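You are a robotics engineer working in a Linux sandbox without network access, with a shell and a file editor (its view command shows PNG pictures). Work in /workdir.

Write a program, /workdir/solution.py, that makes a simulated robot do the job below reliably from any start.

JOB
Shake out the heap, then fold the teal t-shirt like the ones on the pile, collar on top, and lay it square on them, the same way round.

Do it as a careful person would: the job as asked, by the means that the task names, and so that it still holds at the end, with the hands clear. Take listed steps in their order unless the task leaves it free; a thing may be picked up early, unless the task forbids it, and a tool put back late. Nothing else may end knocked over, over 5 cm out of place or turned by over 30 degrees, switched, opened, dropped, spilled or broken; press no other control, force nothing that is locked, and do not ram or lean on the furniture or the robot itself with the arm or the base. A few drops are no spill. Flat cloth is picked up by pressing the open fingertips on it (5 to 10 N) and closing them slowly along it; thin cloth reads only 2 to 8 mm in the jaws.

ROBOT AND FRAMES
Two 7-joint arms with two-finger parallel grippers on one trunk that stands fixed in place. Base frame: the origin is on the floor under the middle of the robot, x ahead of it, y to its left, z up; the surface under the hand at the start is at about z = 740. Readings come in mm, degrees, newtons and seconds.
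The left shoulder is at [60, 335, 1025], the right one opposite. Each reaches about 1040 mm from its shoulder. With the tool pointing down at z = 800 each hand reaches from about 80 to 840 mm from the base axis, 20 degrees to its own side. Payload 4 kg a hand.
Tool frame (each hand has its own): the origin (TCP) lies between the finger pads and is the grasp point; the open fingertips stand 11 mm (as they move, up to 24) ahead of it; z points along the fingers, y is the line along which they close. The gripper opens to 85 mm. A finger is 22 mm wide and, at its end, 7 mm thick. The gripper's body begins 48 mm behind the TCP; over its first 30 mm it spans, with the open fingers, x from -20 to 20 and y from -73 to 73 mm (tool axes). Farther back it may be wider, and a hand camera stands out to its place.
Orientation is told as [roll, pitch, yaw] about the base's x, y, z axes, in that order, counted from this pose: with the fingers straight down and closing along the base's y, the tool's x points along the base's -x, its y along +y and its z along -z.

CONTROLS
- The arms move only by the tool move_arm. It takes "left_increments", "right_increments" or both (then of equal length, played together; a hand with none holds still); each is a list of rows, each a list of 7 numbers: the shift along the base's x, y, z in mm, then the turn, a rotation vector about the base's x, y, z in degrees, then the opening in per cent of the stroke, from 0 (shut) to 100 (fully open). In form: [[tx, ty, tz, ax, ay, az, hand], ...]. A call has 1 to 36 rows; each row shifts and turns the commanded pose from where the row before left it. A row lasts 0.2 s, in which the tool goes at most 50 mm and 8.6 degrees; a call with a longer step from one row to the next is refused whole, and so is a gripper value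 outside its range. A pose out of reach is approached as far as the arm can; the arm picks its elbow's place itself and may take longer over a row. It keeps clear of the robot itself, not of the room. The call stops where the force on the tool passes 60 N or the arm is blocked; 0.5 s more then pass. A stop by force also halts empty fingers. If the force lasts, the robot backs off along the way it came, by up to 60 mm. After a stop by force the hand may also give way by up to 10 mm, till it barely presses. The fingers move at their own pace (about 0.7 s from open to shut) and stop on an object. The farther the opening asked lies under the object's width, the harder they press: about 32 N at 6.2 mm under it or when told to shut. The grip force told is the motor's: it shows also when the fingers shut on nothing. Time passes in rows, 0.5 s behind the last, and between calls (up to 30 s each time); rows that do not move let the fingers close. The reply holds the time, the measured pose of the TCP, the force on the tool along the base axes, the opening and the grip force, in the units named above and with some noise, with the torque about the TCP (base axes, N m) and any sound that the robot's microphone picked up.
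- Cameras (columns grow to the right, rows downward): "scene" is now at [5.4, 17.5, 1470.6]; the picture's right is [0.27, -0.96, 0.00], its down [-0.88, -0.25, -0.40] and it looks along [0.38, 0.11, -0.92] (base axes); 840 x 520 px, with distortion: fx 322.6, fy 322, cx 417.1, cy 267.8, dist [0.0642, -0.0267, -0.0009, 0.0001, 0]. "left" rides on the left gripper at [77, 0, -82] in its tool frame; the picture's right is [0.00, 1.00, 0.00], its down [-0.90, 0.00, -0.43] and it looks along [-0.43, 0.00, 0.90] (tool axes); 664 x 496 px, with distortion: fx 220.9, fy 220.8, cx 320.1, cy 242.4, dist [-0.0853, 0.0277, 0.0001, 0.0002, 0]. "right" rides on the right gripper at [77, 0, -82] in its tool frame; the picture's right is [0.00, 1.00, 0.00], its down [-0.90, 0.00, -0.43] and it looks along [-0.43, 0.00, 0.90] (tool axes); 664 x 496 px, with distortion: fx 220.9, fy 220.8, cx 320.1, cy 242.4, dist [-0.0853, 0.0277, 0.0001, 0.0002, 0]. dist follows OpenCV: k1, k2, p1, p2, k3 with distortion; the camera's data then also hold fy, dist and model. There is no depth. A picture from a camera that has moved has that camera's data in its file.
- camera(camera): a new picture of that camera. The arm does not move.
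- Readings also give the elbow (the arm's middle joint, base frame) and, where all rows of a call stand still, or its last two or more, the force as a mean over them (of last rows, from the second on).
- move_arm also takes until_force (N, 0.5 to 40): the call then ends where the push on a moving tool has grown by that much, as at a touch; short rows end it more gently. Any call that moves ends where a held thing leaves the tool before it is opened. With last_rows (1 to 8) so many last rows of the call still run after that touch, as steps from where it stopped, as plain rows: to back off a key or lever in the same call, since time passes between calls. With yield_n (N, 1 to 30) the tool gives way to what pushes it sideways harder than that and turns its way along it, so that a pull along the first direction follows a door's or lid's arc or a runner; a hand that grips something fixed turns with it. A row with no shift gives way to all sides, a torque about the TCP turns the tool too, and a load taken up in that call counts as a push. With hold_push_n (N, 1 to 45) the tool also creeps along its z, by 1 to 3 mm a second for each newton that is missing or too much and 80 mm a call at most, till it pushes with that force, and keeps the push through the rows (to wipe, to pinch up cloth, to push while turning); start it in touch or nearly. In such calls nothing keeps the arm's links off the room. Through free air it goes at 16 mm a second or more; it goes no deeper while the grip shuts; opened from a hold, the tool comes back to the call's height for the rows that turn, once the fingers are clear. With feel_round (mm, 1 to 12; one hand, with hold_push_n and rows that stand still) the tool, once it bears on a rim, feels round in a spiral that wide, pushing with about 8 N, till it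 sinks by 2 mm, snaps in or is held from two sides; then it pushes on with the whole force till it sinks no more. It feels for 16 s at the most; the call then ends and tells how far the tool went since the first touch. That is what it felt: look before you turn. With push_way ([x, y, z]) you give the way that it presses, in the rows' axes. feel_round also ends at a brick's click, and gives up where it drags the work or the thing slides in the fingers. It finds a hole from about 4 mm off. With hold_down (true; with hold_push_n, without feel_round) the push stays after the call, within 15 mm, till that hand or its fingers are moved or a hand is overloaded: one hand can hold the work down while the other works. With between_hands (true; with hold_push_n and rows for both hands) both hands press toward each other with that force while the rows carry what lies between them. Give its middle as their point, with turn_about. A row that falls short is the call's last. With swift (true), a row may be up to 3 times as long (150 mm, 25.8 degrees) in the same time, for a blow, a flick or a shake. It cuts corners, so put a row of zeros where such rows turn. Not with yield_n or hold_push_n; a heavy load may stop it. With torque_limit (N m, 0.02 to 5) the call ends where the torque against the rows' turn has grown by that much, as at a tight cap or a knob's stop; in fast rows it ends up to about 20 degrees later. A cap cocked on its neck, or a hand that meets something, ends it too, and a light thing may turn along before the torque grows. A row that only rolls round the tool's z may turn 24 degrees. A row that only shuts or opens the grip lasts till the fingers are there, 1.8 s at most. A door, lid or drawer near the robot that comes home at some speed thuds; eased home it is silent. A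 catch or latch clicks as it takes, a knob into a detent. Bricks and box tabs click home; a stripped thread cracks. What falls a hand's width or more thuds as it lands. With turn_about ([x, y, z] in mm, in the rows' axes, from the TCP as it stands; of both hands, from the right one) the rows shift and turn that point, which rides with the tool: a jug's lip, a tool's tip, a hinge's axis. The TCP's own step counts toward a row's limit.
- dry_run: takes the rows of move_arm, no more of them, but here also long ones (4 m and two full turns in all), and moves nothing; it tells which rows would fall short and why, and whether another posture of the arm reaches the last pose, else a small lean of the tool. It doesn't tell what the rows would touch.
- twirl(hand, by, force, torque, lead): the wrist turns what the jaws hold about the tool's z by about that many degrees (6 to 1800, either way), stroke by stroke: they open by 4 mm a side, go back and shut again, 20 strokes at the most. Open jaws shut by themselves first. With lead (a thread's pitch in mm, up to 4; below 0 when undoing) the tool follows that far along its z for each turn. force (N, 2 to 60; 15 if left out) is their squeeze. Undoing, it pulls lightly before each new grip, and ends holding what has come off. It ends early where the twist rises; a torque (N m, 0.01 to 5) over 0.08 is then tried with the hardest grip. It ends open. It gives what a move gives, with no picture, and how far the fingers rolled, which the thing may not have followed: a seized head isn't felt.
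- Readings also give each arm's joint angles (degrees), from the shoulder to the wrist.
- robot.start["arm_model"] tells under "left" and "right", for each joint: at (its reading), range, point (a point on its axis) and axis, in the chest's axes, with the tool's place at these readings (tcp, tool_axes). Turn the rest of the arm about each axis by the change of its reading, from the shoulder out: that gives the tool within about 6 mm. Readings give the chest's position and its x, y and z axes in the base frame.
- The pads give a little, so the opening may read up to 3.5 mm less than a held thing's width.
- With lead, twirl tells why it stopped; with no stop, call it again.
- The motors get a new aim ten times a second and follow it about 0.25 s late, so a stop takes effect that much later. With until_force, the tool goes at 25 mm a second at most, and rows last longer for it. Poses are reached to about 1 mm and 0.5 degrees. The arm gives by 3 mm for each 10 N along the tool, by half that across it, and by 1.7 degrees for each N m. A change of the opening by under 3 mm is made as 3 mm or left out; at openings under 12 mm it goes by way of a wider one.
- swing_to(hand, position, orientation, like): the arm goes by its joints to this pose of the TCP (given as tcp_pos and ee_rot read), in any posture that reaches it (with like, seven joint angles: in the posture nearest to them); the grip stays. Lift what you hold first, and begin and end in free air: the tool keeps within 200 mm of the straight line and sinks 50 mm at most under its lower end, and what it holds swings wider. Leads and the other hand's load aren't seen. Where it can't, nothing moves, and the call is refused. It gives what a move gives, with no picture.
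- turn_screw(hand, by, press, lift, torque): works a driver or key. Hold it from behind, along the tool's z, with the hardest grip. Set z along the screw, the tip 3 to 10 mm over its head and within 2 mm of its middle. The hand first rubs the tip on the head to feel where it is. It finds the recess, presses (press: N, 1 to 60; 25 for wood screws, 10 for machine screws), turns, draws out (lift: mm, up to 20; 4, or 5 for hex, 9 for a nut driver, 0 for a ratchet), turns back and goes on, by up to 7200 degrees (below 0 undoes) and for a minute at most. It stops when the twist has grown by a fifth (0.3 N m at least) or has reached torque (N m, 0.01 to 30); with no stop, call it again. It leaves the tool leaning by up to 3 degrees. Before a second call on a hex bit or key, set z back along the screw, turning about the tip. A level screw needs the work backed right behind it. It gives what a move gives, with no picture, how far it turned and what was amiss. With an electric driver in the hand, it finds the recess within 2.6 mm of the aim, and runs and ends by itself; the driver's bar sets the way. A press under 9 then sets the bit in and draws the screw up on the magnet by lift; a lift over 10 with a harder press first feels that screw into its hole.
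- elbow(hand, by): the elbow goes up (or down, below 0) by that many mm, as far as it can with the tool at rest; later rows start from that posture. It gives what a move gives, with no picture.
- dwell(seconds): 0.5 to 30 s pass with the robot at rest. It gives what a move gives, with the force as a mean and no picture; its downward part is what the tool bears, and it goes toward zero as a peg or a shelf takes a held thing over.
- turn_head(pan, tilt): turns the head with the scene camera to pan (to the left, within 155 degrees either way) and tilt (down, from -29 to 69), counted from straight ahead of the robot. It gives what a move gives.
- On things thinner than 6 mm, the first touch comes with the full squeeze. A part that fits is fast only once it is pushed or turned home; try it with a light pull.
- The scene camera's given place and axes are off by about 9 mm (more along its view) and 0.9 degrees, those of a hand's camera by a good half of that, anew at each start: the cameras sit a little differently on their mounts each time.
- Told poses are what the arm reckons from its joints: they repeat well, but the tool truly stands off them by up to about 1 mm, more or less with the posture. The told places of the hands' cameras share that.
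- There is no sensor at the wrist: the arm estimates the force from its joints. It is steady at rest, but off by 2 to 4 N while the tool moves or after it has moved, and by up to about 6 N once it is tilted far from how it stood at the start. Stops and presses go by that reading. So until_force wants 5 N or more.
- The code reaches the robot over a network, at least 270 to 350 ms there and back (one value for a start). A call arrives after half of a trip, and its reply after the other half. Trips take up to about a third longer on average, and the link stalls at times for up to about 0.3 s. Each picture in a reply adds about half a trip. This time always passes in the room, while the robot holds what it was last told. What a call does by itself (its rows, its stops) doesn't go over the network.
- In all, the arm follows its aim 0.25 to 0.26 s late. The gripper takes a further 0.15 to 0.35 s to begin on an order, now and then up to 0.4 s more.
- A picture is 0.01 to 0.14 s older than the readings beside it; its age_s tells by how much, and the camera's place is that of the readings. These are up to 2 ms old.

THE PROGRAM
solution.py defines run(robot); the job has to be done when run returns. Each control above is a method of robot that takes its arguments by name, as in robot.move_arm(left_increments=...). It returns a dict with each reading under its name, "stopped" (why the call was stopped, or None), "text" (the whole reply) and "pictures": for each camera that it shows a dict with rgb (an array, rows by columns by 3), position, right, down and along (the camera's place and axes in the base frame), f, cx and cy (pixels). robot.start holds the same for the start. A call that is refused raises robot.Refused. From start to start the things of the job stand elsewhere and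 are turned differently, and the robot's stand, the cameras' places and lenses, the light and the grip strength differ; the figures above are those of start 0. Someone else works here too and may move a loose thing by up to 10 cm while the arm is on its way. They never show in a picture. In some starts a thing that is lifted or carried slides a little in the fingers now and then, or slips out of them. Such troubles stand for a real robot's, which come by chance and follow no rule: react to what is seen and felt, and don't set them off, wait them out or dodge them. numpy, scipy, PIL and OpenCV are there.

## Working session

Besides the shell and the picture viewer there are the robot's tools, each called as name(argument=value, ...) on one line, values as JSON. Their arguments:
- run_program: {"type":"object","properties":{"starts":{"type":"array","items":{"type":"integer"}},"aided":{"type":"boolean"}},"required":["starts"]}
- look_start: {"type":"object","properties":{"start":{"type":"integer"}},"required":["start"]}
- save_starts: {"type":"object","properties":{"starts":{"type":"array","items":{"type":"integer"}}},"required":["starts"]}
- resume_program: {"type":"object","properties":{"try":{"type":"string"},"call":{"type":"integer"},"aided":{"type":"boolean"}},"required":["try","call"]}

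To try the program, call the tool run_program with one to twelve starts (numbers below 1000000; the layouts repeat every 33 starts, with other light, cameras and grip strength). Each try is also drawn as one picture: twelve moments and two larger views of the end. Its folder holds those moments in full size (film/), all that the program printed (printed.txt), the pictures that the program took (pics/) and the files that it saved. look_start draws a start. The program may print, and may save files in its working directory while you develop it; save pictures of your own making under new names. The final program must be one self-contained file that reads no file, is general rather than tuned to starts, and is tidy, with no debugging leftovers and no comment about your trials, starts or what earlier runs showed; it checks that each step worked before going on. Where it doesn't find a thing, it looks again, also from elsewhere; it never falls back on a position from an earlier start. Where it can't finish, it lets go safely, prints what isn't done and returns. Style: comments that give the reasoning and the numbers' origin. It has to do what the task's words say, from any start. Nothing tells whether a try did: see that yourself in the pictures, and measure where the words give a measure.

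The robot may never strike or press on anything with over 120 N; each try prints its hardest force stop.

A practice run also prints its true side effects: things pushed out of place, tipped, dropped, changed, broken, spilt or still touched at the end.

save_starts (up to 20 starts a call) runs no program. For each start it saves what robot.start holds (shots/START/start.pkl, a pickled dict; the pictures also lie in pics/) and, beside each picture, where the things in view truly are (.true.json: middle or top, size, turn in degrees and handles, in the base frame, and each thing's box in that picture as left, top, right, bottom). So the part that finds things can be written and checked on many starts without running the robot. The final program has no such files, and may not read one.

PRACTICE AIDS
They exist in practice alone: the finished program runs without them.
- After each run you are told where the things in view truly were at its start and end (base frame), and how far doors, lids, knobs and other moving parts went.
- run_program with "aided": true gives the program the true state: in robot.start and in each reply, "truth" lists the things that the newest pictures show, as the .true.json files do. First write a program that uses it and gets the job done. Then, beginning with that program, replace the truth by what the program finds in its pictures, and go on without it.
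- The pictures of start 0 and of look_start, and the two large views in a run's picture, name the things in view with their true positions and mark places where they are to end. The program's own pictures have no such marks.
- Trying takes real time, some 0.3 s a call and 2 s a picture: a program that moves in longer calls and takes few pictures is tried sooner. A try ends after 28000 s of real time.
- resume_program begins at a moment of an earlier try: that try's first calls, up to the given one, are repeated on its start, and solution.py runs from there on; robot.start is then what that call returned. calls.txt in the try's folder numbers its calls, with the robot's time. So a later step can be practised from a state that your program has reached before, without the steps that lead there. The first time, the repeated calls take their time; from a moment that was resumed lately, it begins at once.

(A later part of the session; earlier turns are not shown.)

View /workdir/dev/s.jpg

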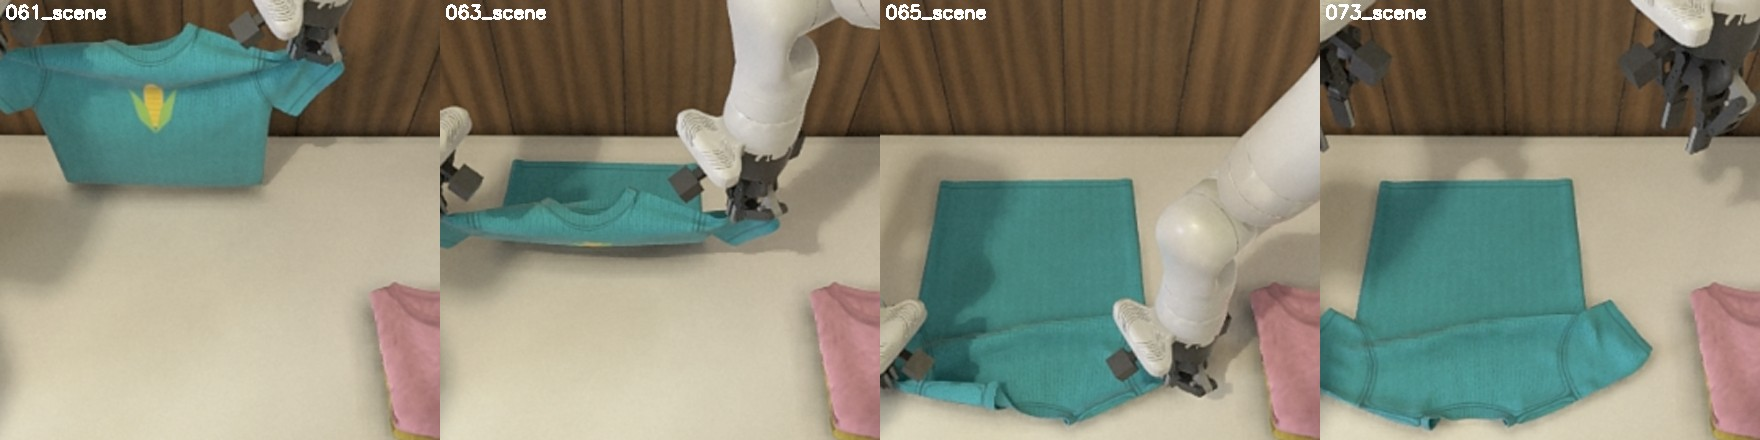

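```bash
cd /workdir/dev; ls; cat build.py; cat wrap.py; cat src/a_head.py
```

```text
build.py
col.py
crop.py
e1.py
e10.py
e2.py
e3.py
e4.py
e5.py
e6.py
e7.py
e8.py
e9.py
ext.py
kin.py
lib0.py
m0.jpg
m1.jpg
m2.jpg
mont.py
o.png
off.py
ov.py
s.jpg
sheet.py
src
t.jpg
tab.py
te.py
tp.py
vis.py
wrap.py
x1.py
"""build.py final | build.py [from=RUN call=N] [first=K] [last=K] [script=FILE]"""
import sys,glob,pickle
src=''.join(open(p).read() for p in sorted(glob.glob('/workdir/dev/src/*.py')))
if sys.argv[1:]!=['final']:
    A=dict(a.split('=') for a in sys.argv[1:]); C={k:int(A[k]) for k in('first','last','call') if k in A}
    if 'from' in A: C['state']=pickle.load(open(glob.glob(f"/workdir/runs/{A['from']}*/**/state.pkl",recursive=True)[0],'rb'))
    if 'script' in A: C['script']=open(A['script']).read()
    src+=f'\nCFG={C!r}\n'+open('/workdir/dev/wrap.py').read()
open('/workdir/solution.py','w').write(src); compile(src,'s','exec')


# ======================================================= practice wrapper
import time as _time, pickle as _pickle, traceback as _tb, sys as _sys
_LOG=open('log.txt','w'); _T0=_time.time()
def log(*a): print(*a,file=_LOG,flush=True)
def _r(x,n=0): 
    x=np.round(np.array(x,float),n); return (x if n else x.astype(int)).tolist()
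class Spy:
    def __init__(s,robot): s._r=robot; s.start=robot.start; s.Refused=robot.Refused; s.truth=None; s.n=CFG.get('call',0); s.minel=0
    def __getattr__(s,name):
        f=getattr(s._r,name)
        def call(**kw):
            fr=_sys._getframe(1); st=[]
            while fr and len(st)<5:
                if fr.f_code.co_name not in('play','<lambda>','<listcomp>','<dictcomp>','wrapped'): st.append(fr.f_code.co_name)
                fr=fr.f_back
            l=f(**kw); s.n+=1+(name=='elbow')*0
            if l.get('truth'): s.truth={t['name']:t for t in l['truth']}
            head=f"#{s.n} {l.get('clock',0):.0f}s {_time.time()-_T0:.0f}r {name} {'<'.join(st[:3])} {kw.get('camera','')} {l.get('stopped') or ''}"
            if name=='camera':
                t=(s.truth or {}).get('teal t-shirt') if l.get('truth') else None
                log(head,*([[_r(c) for c in t['own_corners']],'neck',_r(t['neck']),'c',_r(t['centre']),'top',t['top_z'],'open',t['lies_open']] if t else []))
            else:
                log(head,*[f"\n    {h[0]} p{_r(l[h+'_tcp_pos'])} r{_r(l[h+'_ee_rot'])} f{_r(l[h+'_force'])} gap{l[h+'_finger_gap']} gf{l[h+'_grasp_force']:.0f} j{_r(l[h+'_joint angles'])} el{_r(l[h+'_elbow'])}" for h in HANDS if name!='move_arm' or h+'_increments' in kw])
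                s.minel=min(s.minel,l['right_elbow'][1]) if s.n>8 else 0
            return l
        return call
def _hook(cls,name,after):
    f=getattr(cls,name)
    def wrapped(self,*a,**k):
        r=f(self,*a,**k); after(self,r,*a); return r
    setattr(cls,name,wrapped)
def _both(*a): print(*a); log(*a)
_hook(Job,'find_shirt',lambda j,r,*a:log(f'   shirt {_r(r.frame.origin)} {r.frame.angle:.1f} misfit {r.misfit:.0f} area {r.mask.sum()} up {r.face_up}'))
_hook(Eyes,'calibrate',lambda e,r,*a:log(f'   calib {r:.2f}',{k:_r(v,1) for k,v in e.error.items()}))
def _state(j,*a):
    p=j.pile; t=(j.robot.truth or {}).get('folded pink t-shirt')
    _both(f'pile {_r(p.frame.origin)} a{p.frame.angle:.1f} top{p.top:.0f} w{p.width:.0f} table {_r(j.table)}', f"true {_r(t['centre'])} {t['yaw']+90}" if t else '')
    _pickle.dump(dict(error={k:v.tolist() for k,v in j.eyes.error.items()},tint={k:list(map(float,v)) for k,v in j.eyes.tint.items()},table=list(map(float,j.table)),
        pile=[p.frame.origin.tolist(),float(p.frame.angle),float(p.top),float(p.width)]),open('state.pkl','wb'))
_hook(Job,'survey',_state)
for _n in('shake_out','smooth','fold_side','fold_hem','lay_on_pile'):
    _hook(Job,_n,lambda j,r,*a,_n=_n:_both(f'== {_n} done at call {j.robot.n}, {j.arms.last["clock"]:.0f}s, {_time.time()-_T0:.0f}r'))
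def _final(j):
    j.arms.park(180); C=j.pile.frame.origin
    j.arms.move({'right':pose(C+[-30,30],TABLE+270,-180,gap=AJAR)}); j.eyes.take('right'); j.arms.park(); j.eyes.take('scene')
def run(robot):
    spy=Spy(robot); j=Job(spy)
    try:
        if 'state' in CFG:
            S=CFG['state']; j.eyes.error={k:np.array(v) for k,v in S['error'].items()}; j.eyes.tint=S['tint']; j.table=Table(*S['table'])
            F=Frame(np.array(S['pile'][0]),S['pile'][1]); j.pile=Pile(F,*S['pile'][2:],painted(F.to_base(FOLDED_SHIRT))); _state(j)
        else: j.survey()
        if 'script' in CFG: exec(CFG['script'],dict(globals(),j=j))
        else:
            for step in j.steps()[CFG.get('first',0):CFG.get('last',9)]: step()
            if CFG.get('last',9)>5: _final(j)
    except (Failed,robot.Refused) as why:
        _both('Not done:',why); log(_tb.format_exc()); j.eyes.take('scene')
    print('right elbow min y',spy.minel)
"""Shake out the teal t-shirt, fold it like those on the pile and lay it on them.

A shirt that is drawn down onto the table from the hanging state lands on the
side that faces the way of the hands.  The job uses that twice:
  1. Lift by the shoulders, shake, and draw the shirt down toward the robot:
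     it lies smooth and face down, its collar near.
  2. Fold both sides in to the pile's width, then the hem up to the shoulders.
  3. Lift the packet by its collar end and draw it onto the pile away from the
     robot: it lies face up, its collar far, like the others.
Lengths are in mm, angles in degrees, forces in newtons, all in the base frame.
"""
from collections import namedtuple

import cv2
import numpy as np
from scipy import ndimage
from scipy.optimize import least_squares
from scipy.spatial import cKDTree
from scipy.spatial.transform import Rotation

HANDS = ('left', 'right')
SIDE = {'left': 1, 'right': -1}     # the sign of y on each hand's own side
TABLE = 740.0                       # height of the table, as the robot is described
CLOTH = TABLE + 2                   # the outline of a shirt that lies flat on it


def mirrored(half):
    """A whole outline from its half on the side of positive v."""
    return np.array(half + [(u, -v) for u, v in reversed(half) if v], float)


# Outlines as (u, v): u runs toward the collar, v across.  Both were measured in
# top views: the open shirt from its hem, a shirt of the pile from its middle.
HEM_CORNER, SLEEVE_TIP, SHOULDER, NECK = (0, 166), (339, 260), (384, 190), (435, 0)
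OPEN_SHIRT = mirrored([HEM_CORNER, (263, 167), (250, 204), SLEEVE_TIP, SHOULDER, (397, 168),
                       (437, 72), (450, 54), (439, 31), NECK])
FOLDED_SHIRT = mirrored([(-112, 0), (-109, 70), (-100, 84), (-15, 91), (85, 91), (99, 63),
                         (109, 51), (102, 28), (98, 0)])


class Failed(Exception):
    """A step did not work; the message tells what was seen or felt."""


def unit(angle):
    return np.array([np.cos(np.radians(angle)), np.sin(np.radians(angle))])


def heading(vector):
    return np.degrees(np.arctan2(vector[1], vector[0]))


def nearest_turn(angle, to, period=360):
    return to + (angle - to + period / 2) % period - period / 2


class Frame(namedtuple('Frame', 'origin angle')):
    """Axes (u, v) in the plane of the table; u points along the angle."""

    @property
    def axes(self):
        return np.array([unit(self.angle), unit(self.angle + 90)])

    def to_base(self, uv):
        return self.origin + np.asarray(uv, float) @ self.axes

    def to_own(self, xy):
        return (np.asarray(xy, float) - self.origin) @ self.axes.T
```

```bash
cd /workdir/dev; cat src/b_eyes.py; cat src/c_arms.py
```

```text
# ------------------------------------------------------------------ seeing

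# Pictures are resampled to top views with 1 mm cells, rows along y and columns
# along x, over all that the hands can reach on the table.
CORNER, CELLS = np.array([120, -780]), (1400, 800)

Camera = namedtuple('Camera', 'position axes')      # axes: right, down, along
View = namedtuple('View', 'teal pink bare light')   # three masks and the log brightness


def cells(points):
    """Row and column of each point in a top view."""
    index = np.round(np.asarray(points) - CORNER).astype(int)
    return np.clip(index[..., 1], 0, CELLS[0] - 1), np.clip(index[..., 0], 0, CELLS[1] - 1)


def points_of(mask):
    return np.argwhere(mask)[:, ::-1] + CORNER


def painted(polygon):
    mask = np.zeros(CELLS, np.uint8)
    return cv2.fillPoly(mask, [np.round(polygon - CORNER).astype(np.int32)], 1) > 0


def clearance(mask):
    """For each cell its distance from the nearest cell outside the mask."""
    return cv2.distanceTransform(mask.astype(np.uint8), cv2.DIST_L2, cv2.DIST_MASK_PRECISE)


def grown(mask, by):
    return clearance(~mask) <= by


def outline(mask):
    """The points round the largest patch of a mask, in order."""
    contours, _ = cv2.findContours(mask.astype(np.uint8), cv2.RETR_EXTERNAL,
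                                   cv2.CHAIN_APPROX_NONE)
    if not contours:
        return np.zeros((0, 2))
    return max(contours, key=cv2.contourArea)[:, 0] + CORNER.astype(float)


def solid(mask):
    """The largest patch with its holes (a print, a highlight) filled."""
    edge = outline(mask)
    return painted(edge) if len(edge) else mask


def dense(polygon):
    """Points along the sides of a polygon, 1 mm apart."""
    return np.concatenate([np.linspace(a, b, int(np.linalg.norm(b - a)) + 1, endpoint=False)
                           for a, b in zip(polygon, np.roll(polygon, -1, axis=0))])


def fit_outline(mask, shape, angles):
    """Lays a known shape on a patch, trying each of the angles as a beginning.

    Returns its frame and the misfit: how far either outline strays from the
    other, leaving out the worst 2 % (tips of corners, specks).
    """
    edge, model = outline(mask), dense(shape)
    tree, middle = cKDTree(model), points_of(mask).mean(axis=0)
    moments = cv2.moments(shape.astype(np.float32))
    own_middle = np.array([moments['m10'], moments['m01']]) / moments['m00']

    def distances(pose):
        return tree.query(Frame(pose[:2], pose[2]).to_own(edge[::4]))[0]

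    guesses = [np.array([*(middle - Frame(0, a).to_base(own_middle)), a]) for a in angles]
    guesses.sort(key=lambda pose: distances(pose).mean())
    best = min((least_squares(distances, guess, loss='soft_l1', f_scale=3, max_nfev=30,
                              x_scale=[1, 1, 0.3]) for guess in guesses[:4]),
               key=lambda result: result.cost)
    frame = Frame(best.x[:2], nearest_turn(best.x[2], 0))
    missing = cKDTree(edge).query(frame.to_base(model[::4]))[0]
    return frame, max(np.percentile(distances(best.x), 98), np.percentile(missing, 98))


def told_camera(picture):
    return Camera(np.array(picture['position'], float),
                  np.array([picture[key] for key in ('right', 'down', 'along')], float))


def remounted(camera, error):
    """The camera shifted and turned in its own axes by the six numbers of error."""
    turn = Rotation.from_rotvec(error[3:], degrees=True).as_matrix()
    return Camera(camera.position + error[:3] @ camera.axes, turn.T @ camera.axes)


def same_pixel(points, first, second):
    """What the second camera sees on flat cloth where the first sees these points."""
    rays = (np.c_[points, np.full(len(points), CLOTH)] - first.position) @ first.axes.T @ second.axes
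    return second.position[:2] + rays[:, :2] * ((CLOTH - second.position[2]) / rays[:, 2:])


class Eyes:
    """Turns pictures into top views of what is teal, pink and bare table."""

    def __init__(self, robot):
        self.robot = robot
        self.error = {name: np.zeros(6) for name in HANDS + ('scene',)}
        self.tint = {}

    def take(self, name):
        return dict(self.robot.camera(camera=name)['pictures'][name], name=name)

    def camera(self, picture):
        return remounted(told_camera(picture), self.error[picture['name']])

    def top_view(self, picture, height):
        """The picture as it falls on the level plane at this height; black where unseen."""
        camera = self.camera(picture)
        y, x = np.ogrid[:CELLS[0], :CELLS[1]]
        offset = np.array([*CORNER, height]) - camera.position
        right, down, along = [np.float32(axis[0] * x) + np.float32(axis[1] * y + axis @ offset)
                              for axis in camera.axes]
        along = np.maximum(along, 1)
        a, b = right / along, down / along
        r2 = np.minimum(a * a + b * b, 4)       # the lens model holds only within the picture
        k1, k2, p1, p2, k3 = map(float, picture['dist'])
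        gain = 1 + r2 * (k1 + r2 * (k2 + r2 * k3))
        column = picture['f'] * (a * gain + 2 * p1 * a * b + p2 * (r2 + 2 * a * a)) + picture['cx']
        row = picture['fy'] * (b * gain + p1 * (r2 + 2 * b * b) + 2 * p2 * a * b) + picture['cy']
        column[r2 >= 4] = -9
        top = cv2.remap(np.asarray(picture['rgb']), np.float32(column), np.float32(row),
                        cv2.INTER_LINEAR)
        return cv2.GaussianBlur(np.float32(top), (0, 0), 1.2)

    def view(self, picture, height=CLOTH):
        """Colours are told by log(R/G) and log(B/G) less those of the table, which
        neither shadows nor a colour cast change: teal has (-0.93, 0.13), pink
        (0.37, 0.17), the wood round the table about (0.5, -0.6).
        """
        rgb = self.top_view(picture, height)
        light = np.log(rgb.mean(axis=2) + 8)
        red, blue = [np.log((rgb[..., k] + 4) / (rgb[..., 1] + 4)) for k in (0, 2)]
        # The table is the brightest thing within the middle of the hands' reach.
        usable = painted(np.array([(260, -480), (760, -480), (760, 300), (260, 300)]))
        usable &= rgb.min(axis=2) > 8
        if not usable.any():
            raise Failed('the table is not in the picture')
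        usable &= light >= np.percentile(light[usable], 50)
        if picture['name'] not in self.tint:
            table = usable & (red > -0.3)
            self.tint[picture['name']] = np.median(red[table]), np.median(blue[table])
        red, blue = red - self.tint[picture['name']][0], blue - self.tint[picture['name']][1]
        level = np.median(light[usable])
        lit = light > level - 1.7               # darker still, colour is mostly grain
        # A pixel half teal and half table reads -0.33.  Pink whose red is clipped
        # by overexposure still reads more than 0.08.
        teal = lit & (red < -0.33) & (blue > -0.25)
        pink = lit & (blue > -0.05) & (red > np.where(rgb[..., 0] > 250, 0.08, 0.17))
        bare = (light > level - 1.0) & (np.abs(red) < 0.2) & (blue > -0.35) & ~pink
        speck = np.ones((4, 4), np.uint8)
        teal, pink = [ndimage.binary_opening(mask, speck) for mask in (teal, pink)]
        return View(teal, pink, bare, light)

    def look(self, name='scene', height=CLOTH):
        return self.view(self.take(name), height)

    def calibrate(self, scene, others):
        """Finds how each camera sits on its mount, from the shirt's outline in all pictures.

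        A hand's camera is seen from several turns of the hand, so its own error
        cannot hide.  Returns how far the outlines still lie apart (the median).
        """
        for error in self.error.values():
            error[:] = 0
        teal = solid(self.view(scene).teal)
        depth = cv2.GaussianBlur(clearance(teal) - clearance(~teal), (0, 0), 1) - 0.5
        edges = []
        for picture in others:
            view = self.view(picture)
            edge = outline(view.teal)[::5]
            # Where no table adjoins, the edge is that of a finger or of the picture.
            edges.append(edge[grown(view.bare, 5)[cells(edge)]])
        # The stated size of the mounts' errors: three shifts, then three turns.
        spread = {name: np.repeat([9, 0.9] if name == 'scene' else [5, 0.5], 3)
                  for name in self.error}

        def errors(scaled):
            return {name: part * spread[name] for name, part in zip(spread, scaled.reshape(-1, 6))}

        def misses(scaled):
            error, told_scene, found = errors(scaled), told_camera(scene), []
            for picture, edge in zip(others, edges):
                told = told_camera(picture)
                true = same_pixel(edge, told, remounted(told, error[picture['name']]))
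                seen = same_pixel(true, remounted(told_scene, error['scene']), told_scene)
                found.append(ndimage.map_coordinates(depth, (seen - CORNER).T[::-1],
                                                     order=1, mode='nearest', output=float))
            return np.concatenate(found)

        scaled = np.zeros(18)
        for tolerance in (8, 1.5):              # first pull the outlines together, then refine
            scaled = least_squares(lambda s: np.r_[misses(s), 2 * s], scaled, loss='soft_l1',
                                   f_scale=tolerance, max_nfev=40).x
        self.error = errors(scaled)
        return np.median(np.abs(misses(scaled)))


# ------------------------------------------------------------------ moving

TIPS = 22           # the nearly shut fingertips stand this far ahead of the TCP
STROKE = 85.0       # the gripper's full opening
AJAR = 36           # the opening between grips

# tips: the point between the fingertips.  yaw: the turn about the vertical, counted
# on past a full turn the way the last joint can go: up to 300 on the left, -300 on
# the right.  lean: a level vector toward which the fingers are tipped.  gap: the opening.
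Pose = namedtuple('Pose', 'tips yaw lean gap')


def pose(xy, z, yaw, lean=(0, 0), gap=0):
    return Pose(np.array([xy[0], xy[1], z], float), yaw, np.array(lean, float), gap)


def shifted(start, by, **changes):
    return start._replace(tips=start.tips + by, **changes)


def turn_of(yaw, lean):
    return (Rotation.from_rotvec([lean[1], -lean[0], 0], degrees=True)
            * Rotation.from_euler('z', yaw, degrees=True))


def behind_tips(target, by):
    return target.tips + turn_of(0, target.lean).apply([0, 0, by])


def row_between(first, second):
    turn = turn_of(second.yaw, second.lean) * turn_of(first.yaw, first.lean).inv()
    return [*(behind_tips(second, TIPS) - behind_tips(first, TIPS)),
            *turn.as_rotvec(degrees=True), 100 * second.gap / STROKE]


class Arms:
    """Moves both hands through poses and checks that they arrive."""

    def __init__(self, robot):
        self.robot, self.last = robot, robot.start
        self.gap = {hand: robot.start[hand + '_finger_gap'] for hand in HANDS}
        chest, axes = np.array(robot.start['chest position']), np.array(robot.start['chest axes'])
        model = {hand: robot.start['arm_model'][hand] for hand in HANDS}
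        self.shoulder = {hand: chest + model[hand]['point'][1] @ axes for hand in HANDS}
        _, shoulder, _, elbow, _, wrist, _ = np.array(model['left']['point'])
        self.hand_length = np.linalg.norm(wrist - model['left']['tcp']) + TIPS
        # 25 mm short of the straight arm, where the elbow still bends by 30 degrees.
        self.reach = np.linalg.norm(elbow - shoulder) + np.linalg.norm(wrist - elbow) - 25

    def pose(self, hand):
        """Where the hand is by the last reading, with the opening last asked of it."""
        turn = Rotation.from_euler('xyz', self.last[hand + '_ee_rot'], degrees=True)
        fingers = turn.apply([0, 0, -1])
        lean = unit(heading(fingers)) * np.degrees(np.arccos(np.clip(-fingers[2], -1, 1)))
        yaw = (turn_of(0, lean).inv() * turn).as_rotvec(degrees=True)[2]
        # The last joint reads 0 with the camera on the far side, at a yaw of half a turn.
        yaw = nearest_turn(yaw, SIDE[hand] * (180 - self.last[hand + '_joint angles'][6]))
        return Pose(self.last[hand + '_tcp_pos'] + TIPS * fingers, yaw, lean, self.gap[hand])

    def holds(self, hand):
        """Shut fingers read 0 when empty and 2 mm or more on cloth."""
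        return self.gap[hand] == 0 and self.last[hand + '_finger_gap'] > 0.8

    def within_reach(self, hand, target):
        """The pose, with the fingers tipped away from the shoulder as far as the reach needs."""
        away = unit(heading(target.tips - self.shoulder[hand]))
        for extra in range(60):
            leaning = target._replace(lean=target.lean + extra * away)
            wrist = behind_tips(leaning, self.hand_length)
            if np.linalg.norm(wrist - self.shoulder[hand]) <= self.reach:
                return leaning
        raise Failed(f'{np.round(target.tips)} is out of the {hand} hand\'s reach')

    def play(self, rows, **options):
        self.last = self.robot.move_arm(
            **{hand + '_increments': np.array(rows[hand], float).tolist() for hand in rows}, **options)
        self.gap.update({hand: rows[hand][-1][6] * STROKE / 100 for hand in rows})
        if self.last['stopped']:
            raise Failed(f'a move was stopped: {self.last["stopped"]}')

    def move(self, *steps, pace=45):
        """Goes through the steps, each a dict of poses by hand, at most pace mm a row."""
        paths = {hand: [self.pose(hand)] for hand in steps[0]}
        for step in steps:
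            legs = {hand: (path[-1], self.within_reach(hand, step[hand]))
                    for hand, path in paths.items()}
            # A row may turn the tool by 8.6 degrees.
            count = int(max(max(np.linalg.norm(b.tips - a.tips) / pace,
                                (abs(b.yaw - a.yaw) + np.linalg.norm(b.lean - a.lean)) / 8)
                            for a, b in legs.values())) + 1
            for hand, (a, b) in legs.items():
                paths[hand] += [Pose(*[p + (q - p) * k / count for p, q in zip(a[:3], b[:3])], b.gap)
                                for k in range(1, count + 1)]
        for begin in range(0, len(next(iter(paths.values()))) - 1, 36):     # rows of one call
            parts = {hand: path[begin:begin + 37] for hand, path in paths.items()}
            self.play({hand: list(map(row_between, part, part[1:])) for hand, part in parts.items()})
            for hand, part in parts.items():
                # A hand that has just pressed comes up to 7 mm short of a lift.
                if np.linalg.norm(self.pose(hand).tips - part[-1].tips) > 15:
                    raise Failed(f'the {hand} hand fell short of {np.round(part[-1].tips)}')

    def carry(self, *steps, pace=45):
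        """Moves, and checks that the hands still have the cloth."""
        self.move(*steps, pace=pace)
        for hand in steps[0]:
            if not self.holds(hand):
                raise Failed(f'the {hand} hand has lost the cloth')

    def raise_elbows(self):
        """Over the line from shoulder to wrist an elbow is clear of the walls and of the view."""
        for hand in HANDS:
            self.last = self.robot.elbow(hand=hand, by=200)

    def parked(self, hand, yaw=None):
        """High enough to lie behind the table in the scene picture, and near enough to the
        middle for the camera to swing round."""
        return pose((500, SIDE[hand] * 190), TABLE + 300,
                    self.pose(hand).yaw if yaw is None else yaw, gap=AJAR)

    def park(self, turn=None):
        """Parks both hands; then turns each outward to the yaw of this size."""
        self.move({hand: self.parked(hand) for hand in HANDS})
        if turn is not None:
            self.move({hand: self.parked(hand, SIDE[hand] * turn) for hand in HANDS})
        self.raise_elbows()

    def approach(self, targets):
        """Comes to rest 55 mm over the targets.  A hand that crosses to the other side does so
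        low, under the other arm, while that one waits higher up."""
        hover = {hand: shifted(target, [0, 0, 55]) for hand, target in targets.items()}
        across = {hand: target for hand, target in hover.items() if SIDE[hand] * target.tips[1] < -100}
        waiting = {hand: shifted(target, [0, 0, 130]) for hand, target in hover.items()}
        self.move({**waiting, **{hand: shifted(target, [0, -target.tips[1] + SIDE[hand] * 60, 10])
                                 for hand, target in across.items()}})
        if across:
            self.move(across)
        self.move(hover)

    def withdraw(self):
        """Lifts both hands off the table and parks them: the way of approach, backward."""
        def at_least(hand, height):
            now = self.pose(hand)
            return shifted(now, [0, 0, max(0, TABLE + height - now.tips[2])])

        self.move({hand: at_least(hand, 60) for hand in HANDS})
        for hand in HANDS:
            now = self.pose(hand)
            if SIDE[hand] * now.tips[1] < -100 and now.tips[2] < TABLE + 100:
                self.move({hand: shifted(now, [0, -now.tips[1] + SIDE[hand] * 60, 0])})
        self.move({hand: at_least(hand, 180) for hand in HANDS})
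        self.park()

    def take_posture(self):
        """Brings the arms into the posture from which every joint has room both ways."""
        self.park()
        for hand in HANDS:
            self.last = self.robot.swing_to(
                hand=hand, position=behind_tips(self.parked(hand), TIPS).tolist(),
                orientation=[0, 0, 180], like=[20, 20, 0, 80, 0, 80, -20])
            if self.last['stopped']:
                raise Failed(f'the {hand} arm was stopped: {self.last["stopped"]}')

    def press(self, hands, force):
        """Sets the fingertips down; closing before they bear lets the cloth slip under them."""
        for _ in range(4):
            self.play({hand: [[0] * 6 + [100 * self.gap[hand] / STROKE]] * 4 for hand in hands},
                      hold_push_n=force)
            if all(self.last[hand + '_force'][2] > 0.65 * force for hand in hands):
                return
        raise Failed('the fingertips found no table to press on')

    def stroke(self, hands, by, force):
        """Draws the pressed fingertips along the table, 6 mm a row."""
        count = int(np.linalg.norm(by) / 6) + 1
        self.play({hand: [[*by / count, 0, 0, 0, 0, 100 * self.gap[hand] / STROKE]] * count for hand in hands},
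                  hold_push_n=force)

    def sweep_shut(self, inward, force):
        """Shuts slowly while each hand follows its outer finger, so that the inner finger
        stands still on the cloth and the outer one scoops up the edge with all its layers."""
        span = self.gap[next(iter(inward))]
        # Openings under 12 mm go by way of a wider one, so the last step is to shut.
        gaps = [*np.linspace(span, 15, int((span - 15) / 6) + 2), 3, 3, 3]
        self.play({hand: [[*way * (a - b) / 2, 0, 0, 0, 0, 100 * b / STROKE if b > 3 else 0]
                          for a, b in zip(gaps, gaps[1:])] for hand, way in inward.items()},
                  hold_push_n=force)

    def release(self, ways, gap=24):
        """Opens a little and draws off along the held edge, which so falls outward, then up."""
        now = {hand: self.pose(hand)._replace(gap=gap) for hand in ways}
        self.move(now, now, *[{hand: shifted(now[hand], [*way * along, up]) for hand, way in ways.items()}
                              for along, up in ((15, 15), (20, 70))], pace=16)
```

```bash
cd /workdir/dev; cat src/d_job.py; cat x1.py
```

```text
# ------------------------------------------------------------------ the job

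# point: on the cloth's edge.  inward: the way onto the cloth.  depth: how far on it the
# inner finger stands.  turn: about the size of the hand's yaw.
Grip = namedtuple('Grip', 'point inward depth turn lean', defaults=[(0, 0)])
Table = namedtuple('Table', 'front back left right')
Pile = namedtuple('Pile', 'frame top width mask')
Shirt = namedtuple('Shirt', 'frame misfit mask face_up')


def edge_point(mask, near, inward):
    """Where a finger (22 mm wide) that comes along inward past near first meets the cloth."""
    line = Frame(np.asarray(near, float), heading(inward))
    along, across = np.meshgrid(np.arange(-45, 46), np.arange(-10, 11), indexing='ij')
    met = mask[cells(line.to_base(np.stack([along, across], axis=-1)))].mean(axis=1) > 0.3
    if met[0] or not met.any():
        raise Failed(f'there is no edge of the shirt near {np.round(near)}')
    return line.to_base([met.argmax() - 45, 0])


def corner_point(shirt, near, toward):
    """The outline's outermost point toward a direction, about near; all in the shirt's axes."""
    edge = shirt.frame.to_own(outline(shirt.mask))
    edge = edge[np.linalg.norm(edge - near, axis=1) < 45]
    if not len(edge):
        raise Failed('a corner of the shirt is not where its outline says')
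    reach = edge @ toward
    return edge[reach > reach.max() - 2].mean(axis=0)


def folded_outline(low=-np.inf, high=np.inf, hem=0):
    """The shirt's outline once all beyond these v and before this u is folded in."""
    return np.clip(dense(OPEN_SHIRT), [hem, low], [np.inf, high])


class Job:
    def __init__(self, robot):
        self.robot, self.arms, self.eyes = robot, Arms(robot), Eyes(robot)
        self.table = self.pile = self.seen = None

    # -------------------------------------------------------------- looking

    def survey(self):
        """Calibrates the cameras and finds the table and the pile."""
        self.robot.turn_head(pan=0, tilt=52)
        self.arms.take_posture()
        for _ in range(3):
            pictures = []
            for turn in (180, 270, 90):
                self.arms.park(turn)
                pictures += [self.eyes.take(hand) for hand in HANDS]
            scene = self.eyes.take('scene')
            if self.eyes.view(scene).teal.sum() < 5000:
                raise Failed('the teal t-shirt is not on the table')
            # Outlines agree within a millimetre unless the shirt was moved in between.
            if self.eyes.calibrate(scene, pictures) < 2.5:
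                break
        self.find_pile()
        self.find_table(scene)

    def find_table(self, scene):
        view = self.eyes.view(scene, TABLE)
        top = view.bare | solid(view.teal)
        middle = self.pile.frame.origin[1]
        xs, ys = np.arange(CELLS[1]) + CORNER[0], np.arange(CELLS[0]) + CORNER[1]
        # Dark wood stands behind the table and left of it.
        back = xs[np.flatnonzero(top[np.abs(ys) < 300].mean(axis=0) > 0.6)[-1]]
        deep = (xs > back - 500) & (xs < back - 50)
        left = ys[np.flatnonzero((top[:, deep].mean(axis=1) < 0.4) & (ys > 0))[0]]
        # The front is the last step up in brightness, coming from the robot.
        rise = ndimage.gaussian_filter1d(
            np.median(view.light[(ys > middle) & (ys < left)], axis=0), 3, order=1)[xs < back - 550]
        front = xs[np.flatnonzero(rise > 0.5 * rise.max())[-1]]
        # The wall on the right has the table's colour, but a dark seam lies between them.
        light = np.median(view.light[:, (xs > front) & (xs < back)], axis=1)
        seam = ndimage.gaussian_filter1d(light, 12) - ndimage.gaussian_filter1d(light, 2)
        beside = (ys < middle - 125) & (ys > middle - 300) & (ys > CORNER[1] + 30)
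        self.table = Table(front, back, left, ys[beside][seam[beside].argmax()])

    def find_pile(self):
        """Finds the top shirt from afar, then from above; the two lines of sight give its height."""
        height = TABLE + 35
        scene = self.eyes.take('scene')
        far = solid(self.eyes.view(scene, height).pink)
        if far.sum() < 10000:
            raise Failed('the pile is not on the table')
        # The camera then stands nearly over the pile, the fingers out of its view.
        self.arms.move({'right': pose(points_of(far).mean(axis=0) + [-30, 30], TABLE + 250, -180, gap=AJAR)})
        above = self.eyes.take('right')
        self.arms.park()
        middles, slopes = [], []
        for picture in (scene, above):
            middles.append(points_of(solid(self.eyes.view(picture, height).pink)).mean(axis=0))
            sight = np.array([*middles[-1], height]) - self.eyes.camera(picture).position
            slopes.append(sight[:2] / sight[2])
        height -= (middles[0] - middles[1]) @ (slopes[0] - slopes[1]) / np.sum((slopes[0] - slopes[1]) ** 2)
        mask = solid(self.eyes.view(above, height).pink)
        frame, misfit = fit_outline(mask, FOLDED_SHIRT, range(0, 360, 30))
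        if misfit > 25:
            raise Failed('what is pink on the table does not look like a folded shirt')
        across = frame.to_own(points_of(mask))[:, 1]
        # The outline is that of the shirt's rounded sides, 8 mm under its top.
        self.pile = Pile(frame, height + 8, np.ptp(np.percentile(across, [2, 98])) / 0.96, mask)

    def find_shirt(self, shape, angles, height=CLOTH):
        self.seen = self.eyes.look('scene', height)
        self.seen_height = height
        mask = solid(self.seen.teal)
        if mask.sum() < 5000:
            raise Failed('the teal t-shirt is not in sight')
        frame, misfit = fit_outline(mask, shape, angles)
        # Only the front has a print, a hole of 35 square cm in the teal.
        return Shirt(frame, misfit, mask, (mask & ~self.seen.teal).sum() > 1000)

    def undisturbed(self):
        """Whether shirt and pile lie as last seen.  The arms hide parts of them, but a thing
        that was moved shows outside its old outline."""
        now = self.eyes.look('scene', self.seen_height)
        return all((new & ~grown(old, 7)).sum() < 150
                   for new, old in ((now.teal, self.seen.teal), (solid(now.pink), self.seen.pink)))

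    # -------------------------------------------------------------- gripping

    def pinch(self, grips, force=7, thickness=0, margin=14):
        """Takes hold of the cloth's edge, the outer finger beginning margin before it.

        Returns whether all hands hold; if not, they are open again above the cloth.
        """
        span, down = max(grip.depth for grip in grips.values()) + margin, {}
        for hand, grip in grips.items():
            yaw = nearest_turn(heading(grip.inward) - 90, SIDE[hand] * grip.turn, 180)
            down[hand] = pose(grip.point + grip.inward * (grip.depth - span / 2),
                              TABLE + 7 + thickness, yaw, grip.lean, span)
        if not self.set_down(down, force):
            return False
        self.arms.sweep_shut({hand: grip.inward for hand, grip in grips.items()}, force)
        if all(map(self.arms.holds, grips)):
            return True
        self.arms.release({hand: -grip.inward for hand, grip in grips.items()})
        return False

    def set_down(self, targets, force):
        """Presses the fingertips on the cloth; returns False if it was moved meanwhile."""
        self.arms.approach(targets)
        if not self.undisturbed():
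            return False
        self.arms.move(targets)
        self.arms.press(targets, force)
        return self.undisturbed()

    def take_hold(self, look, choose_grips, **options):
        """Looks, chooses the grips and pinches, until all hands hold."""
        for _ in range(4):
            shirt = look()
            grips = choose_grips(shirt)
            if self.pinch(grips, **options):
                return shirt, grips
            print('The shirt was moved or the fingers missed it; looking again.')
            self.arms.withdraw()
        raise Failed('the fingers do not get hold of the shirt')

    def expect(self, what, shape, tolerance, angles=(170, 180, 190), height=CLOTH):
        shirt = self.find_shirt(shape, angles, height)
        if shirt.misfit > tolerance:
            raise Failed(f'the shirt strays {shirt.misfit:.0f} mm from the outline of {what}')
        return shirt

    # -------------------------------------------------------------- the steps

    def shake_out(self):
        """Lifts the shirt by the shoulders, shakes it and lays it face down, collar near."""
        slope = 28      # of the shoulders' edge in the shirt's outline

        def shoulders(shirt):
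            grips = {}
            for hand in HANDS:
                side = SIDE[hand] * np.sign(unit(shirt.frame.angle)[0])
                inward = -unit(shirt.frame.angle + side * slope)
                near = shirt.frame.to_base(np.multiply(SHOULDER, [1, side]))
                grips[hand] = Grip(edge_point(shirt.mask, near, inward), inward, 22, 90)
            return grips

        self.arms.park(90)
        self.take_hold(lambda: self.expect('an open shirt', OPEN_SHIRT, 40, range(0, 360, 20)), shoulders)
        held = {hand: self.arms.pose(hand) for hand in HANDS}
        half = np.linalg.norm(held['left'].tips - held['right'].tips) / 2
        # As near the middle as leaves room for a finger between the sleeve and the pile,
        # and for a hand between the other sleeve and the cabinet.
        span = SLEEVE_TIP[1]
        middle = min(max(0, points_of(self.pile.mask)[:, 1].max() + span + 40), self.table.left - span - 80)
        far, near = self.table.back - 30, self.table.front + 155

        def at(x, height, lean=0):
            return {hand: pose((x, middle + SIDE[hand] * half), TABLE + height,
                               SIDE[hand] * (90 - slope), (lean, 0)) for hand in HANDS}

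        self.arms.carry({hand: shifted(now, [0, 0, 40]) for hand, now in held.items()}, pace=21)
        # It hangs 360 mm below the fingers.  They point ahead, or the wrists would be out of reach.
        self.arms.carry(at(570, 440, 30), *[at(600, 410, 30), at(570, 440, 30)] * 2)
        # The hem touches down near the wall and is drawn some 8 cm, which smooths it.
        self.arms.carry(at(far, 395, 45), at(far, 360, 45), at(far - 30, 323, 40),
                        at((far + near) / 2, 168, 10), pace=35)
        self.arms.carry(at(near + 60, 38), at(near, 18), at(near, 10), pace=30)
        self.arms.release({hand: np.array([-0.3, 0]) for hand in HANDS})
        self.arms.withdraw()

    def smooth(self):
        """Strokes the shoulders toward the robot: they land first and leave a ridge behind them."""
        self.arms.park(180)
        for _ in range(3):
            shirt = self.expect('the shirt face down', OPEN_SHIRT, 40)
            way = unit(shirt.frame.angle)
            # Each finger stands on the cloth, the outer one 2 cm from the shoulder's edge.
            points = {hand: edge_point(shirt.mask, shirt.frame.to_base([420, -SIDE[hand] * 105]), -way) - 32 * way
                      for hand in HANDS}
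            if self.set_down({hand: pose(point, TABLE + 9, SIDE[hand] * 180, gap=50)
                              for hand, point in points.items()}, 6):
                self.arms.stroke(HANDS, 36 * way, 6)
                return self.arms.withdraw()
            self.arms.withdraw()

    def fold_side(self, far, shape):
        """Folds one side in: the hand of that side takes the hem's corner, the other the sleeve."""
        near = 'left' if far == 'right' else 'right'
        side = -SIDE[far]       # with the collar near, v runs to the robot's right

        def ends(shirt):
            inward = unit(shirt.frame.angle - side * 90)
            hem = corner_point(shirt, np.multiply(HEM_CORNER, [1, side]), [-1, side])
            tip = corner_point(shirt, np.multiply(SLEEVE_TIP, [1, side]), [0, side])
            # The whole width of the finger is to be on the cloth; the sleeve's tip is pointed.
            return {far: Grip(edge_point(shirt.mask, shirt.frame.to_base(hem + [18, 0]), inward), inward, 22, 180, (15, 0)),
                    near: Grip(shirt.frame.to_base(tip), inward, 30, 180)}

        self.arms.park(180)
        shirt, grips = self.take_hold(lambda: self.expect('the shirt face down', shape, 30), ends)
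        # The bend takes up 3 mm of cloth.
        crease = self.pile.width / 2 + 3
        held = {hand: self.arms.pose(hand) for hand in grips}

        def swung(angle):
            """On an ellipse, so that the flap stays slack and does not lift the rest."""
            step = {}
            for hand, now in held.items():
                radius = side * shirt.frame.to_own(now.tips[:2])[1] - crease
                cosine, sine = unit(angle)
                step[hand] = pose(now.tips[:2] + grips[hand].inward * radius * (1 - cosine),
                                  TABLE + 7 + 9 * angle / 180 + 0.75 * radius * sine, now.yaw, grips[hand].lean)
            return step

        self.arms.carry(*map(swung, range(15, 91, 15)))
        self.arms.carry(*map(swung, range(105, 181, 15)))
        self.arms.release({hand: grip.inward for hand, grip in grips.items()})
        self.arms.withdraw()

    def fold_hem(self, shape):
        """Folds the hem up to just short of the neck."""
        def hem(shirt):
            inward = unit(shirt.frame.angle)
            # The hands stand as near each other as their bodies allow, leaning apart.
            return {hand: Grip(edge_point(shirt.mask, shirt.frame.to_base([0, -SIDE[hand] * 56]), inward),
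                               inward, 24, 270, 6 * SIDE[hand] * unit(shirt.frame.angle + 90))
                    for hand in HANDS}

        self.arms.park(270)
        shirt, grips = self.take_hold(lambda: self.expect('a strip', shape, 25, height=CLOTH + 4), hem,
                                      thickness=5, margin=16)
        way = unit(shirt.frame.angle)
        neck = edge_point(shirt.mask, shirt.frame.to_base(NECK), -way)
        held = {hand: self.arms.pose(hand) for hand in HANDS}
        # The hem lands 26 mm past the fingers.  It is to lie 18 mm short of the neck, since
        # turning the packet over moves it on by as much.
        length = (neck - (held['left'].tips + held['right'].tips)[:2] / 2) @ way - 26 - 18

        def swung(part):
            gone = part * length
            height = min(1.2 * gone, 0.34 * length, length - gone)
            return {hand: pose(now.tips[:2] + way * gone, TABLE + 7 + 14 * part + height, now.yaw, grips[hand].lean)
                    for hand, now in held.items()}

        self.arms.carry(*map(swung, (0.05, 0.285, 0.5)), pace=30)
        self.arms.carry(*map(swung, (0.66, 1)), pace=30)
        self.arms.release({hand: way for hand in HANDS})
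        self.arms.withdraw()

    def lay_on_pile(self, shape):
        """Lifts the packet by its collar end and draws it onto the pile, face up."""
        def collar_end(shirt):
            inward = -unit(shirt.frame.angle)
            edges = {hand: edge_point(shirt.mask, shirt.frame.to_base([443, -SIDE[hand] * 65]), inward)
                     for hand in HANDS}
            middle = (edges['left'] + edges['right']) / 2
            # Leaning ahead keeps the outer finger on the table while the inner one is on the packet.
            return {hand: Grip(edge + inward * ((middle - edge) @ inward), inward, 48, 270, 5 * inward)
                    for hand, edge in edges.items()}

        shirt, grips = self.take_hold(lambda: self.expect('a packet', shape, 25, height=CLOTH + 8), collar_end,
                                      force=9, margin=18)
        held = {hand: self.arms.pose(hand).tips[:2] for hand in HANDS}
        start = Frame((held['left'] + held['right']) / 2, nearest_turn(shirt.frame.angle + 180, 0))
        half = np.linalg.norm(held['left'] - held['right']) / 2
        along = start.to_own(points_of(shirt.mask))[:, 0]
        hanging, length = np.percentile(along, 99), np.ptp(along)

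        def at(frame, u, z, leans=None):
            return {hand: pose(frame.to_base([u, SIDE[hand] * half]), z, frame.angle + SIDE[hand] * 270,
                               leans[hand] if leans else (0, 0)) for hand in HANDS}

        self.arms.carry(at(start, 10, TABLE + 40), at(start, 45, TABLE + 85), pace=30)
        self.arms.carry(at(start, 135, TABLE + 190), at(start, 175, TABLE + 280), pace=30)
        pile, top = self.pile.frame, self.pile.top
        # Turned over, the packet is 10 mm shorter; its fold touches down 20 mm early and is drawn home.
        fold = -(length - 10) / 2
        first, last = fold - 20, fold + hanging - 10
        # The right hand's camera stands out by 92 mm, 90 mm up: it leans away from the wall.
        room = min(at(pile, u, top)['right'].tips[1] for u in (first, last + 20)) - self.table.right - 15
        aside = next((a for a in range(40) if unit(a) @ [92, -90] <= room), 40)
        leans = {'right': (0, -aside), 'left': (0, -aside)}
        leans['left'] = self.arms.within_reach('left', at(pile, last + 20, top + 20, leans)['left']).lean

        def lay(part, height):
            return at(pile, first + part * (last - first), top + height, leans)

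        self.arms.carry(lay(0, hanging + 50), lay(0, hanging + 14), pace=35)
        self.arms.carry(lay(0.1, hanging - 16), lay(0.525, 0.6 * hanging), pace=20)
        self.arms.carry(lay(0.875, 48), lay(1, 20), pace=20)
        self.arms.release({hand: unit(pile.angle) for hand in HANDS}, gap=30)
        self.arms.withdraw()

    def steps(self):
        half = self.pile.width / 2
        return [self.shake_out, self.smooth,
                lambda: self.fold_side('left', OPEN_SHIRT),
                lambda: self.fold_side('right', folded_outline(low=-half)),
                lambda: self.fold_hem(folded_outline(-half, half)),
                lambda: self.lay_on_pile(folded_outline(-half, half, 220))]


def run(robot):
    job = Job(robot)
    try:
        job.survey()
        for step in job.steps():
            step()
    except (Failed, robot.Refused) as why:
        print('Not done:', why)
A=j.arms; L,R=A.pose('left'),A.pose('right'); middle=(L.tips[1]+R.tips[1])/2; half=(L.tips[1]-R.tips[1])/2
def at(x,h,lean=0,w=0): return {k:pose((x,middle+SIDE[k]*(half+w)),TABLE+h,SIDE[k]*62,(lean,0)) for k in HANDS}
W=4
A.carry(at(765,395,42,W),at(765,372,42,W),at(715,340,36,W),at(652,300,28,W),pace=30); j.eyes.take('scene')
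A.carry(at(553,240,15,W),at(490,180,8,W),pace=30); j.eyes.take('scene')
A.carry(at(423,110,0,W),at(372,40,0,W),at(350,10,0,W),pace=25); j.eyes.take('scene')
A.release({k:np.array([-0.3,0]) for k in HANDS}); A.withdraw(); j.find_shirt(OPEN_SHIRT,[180])
```

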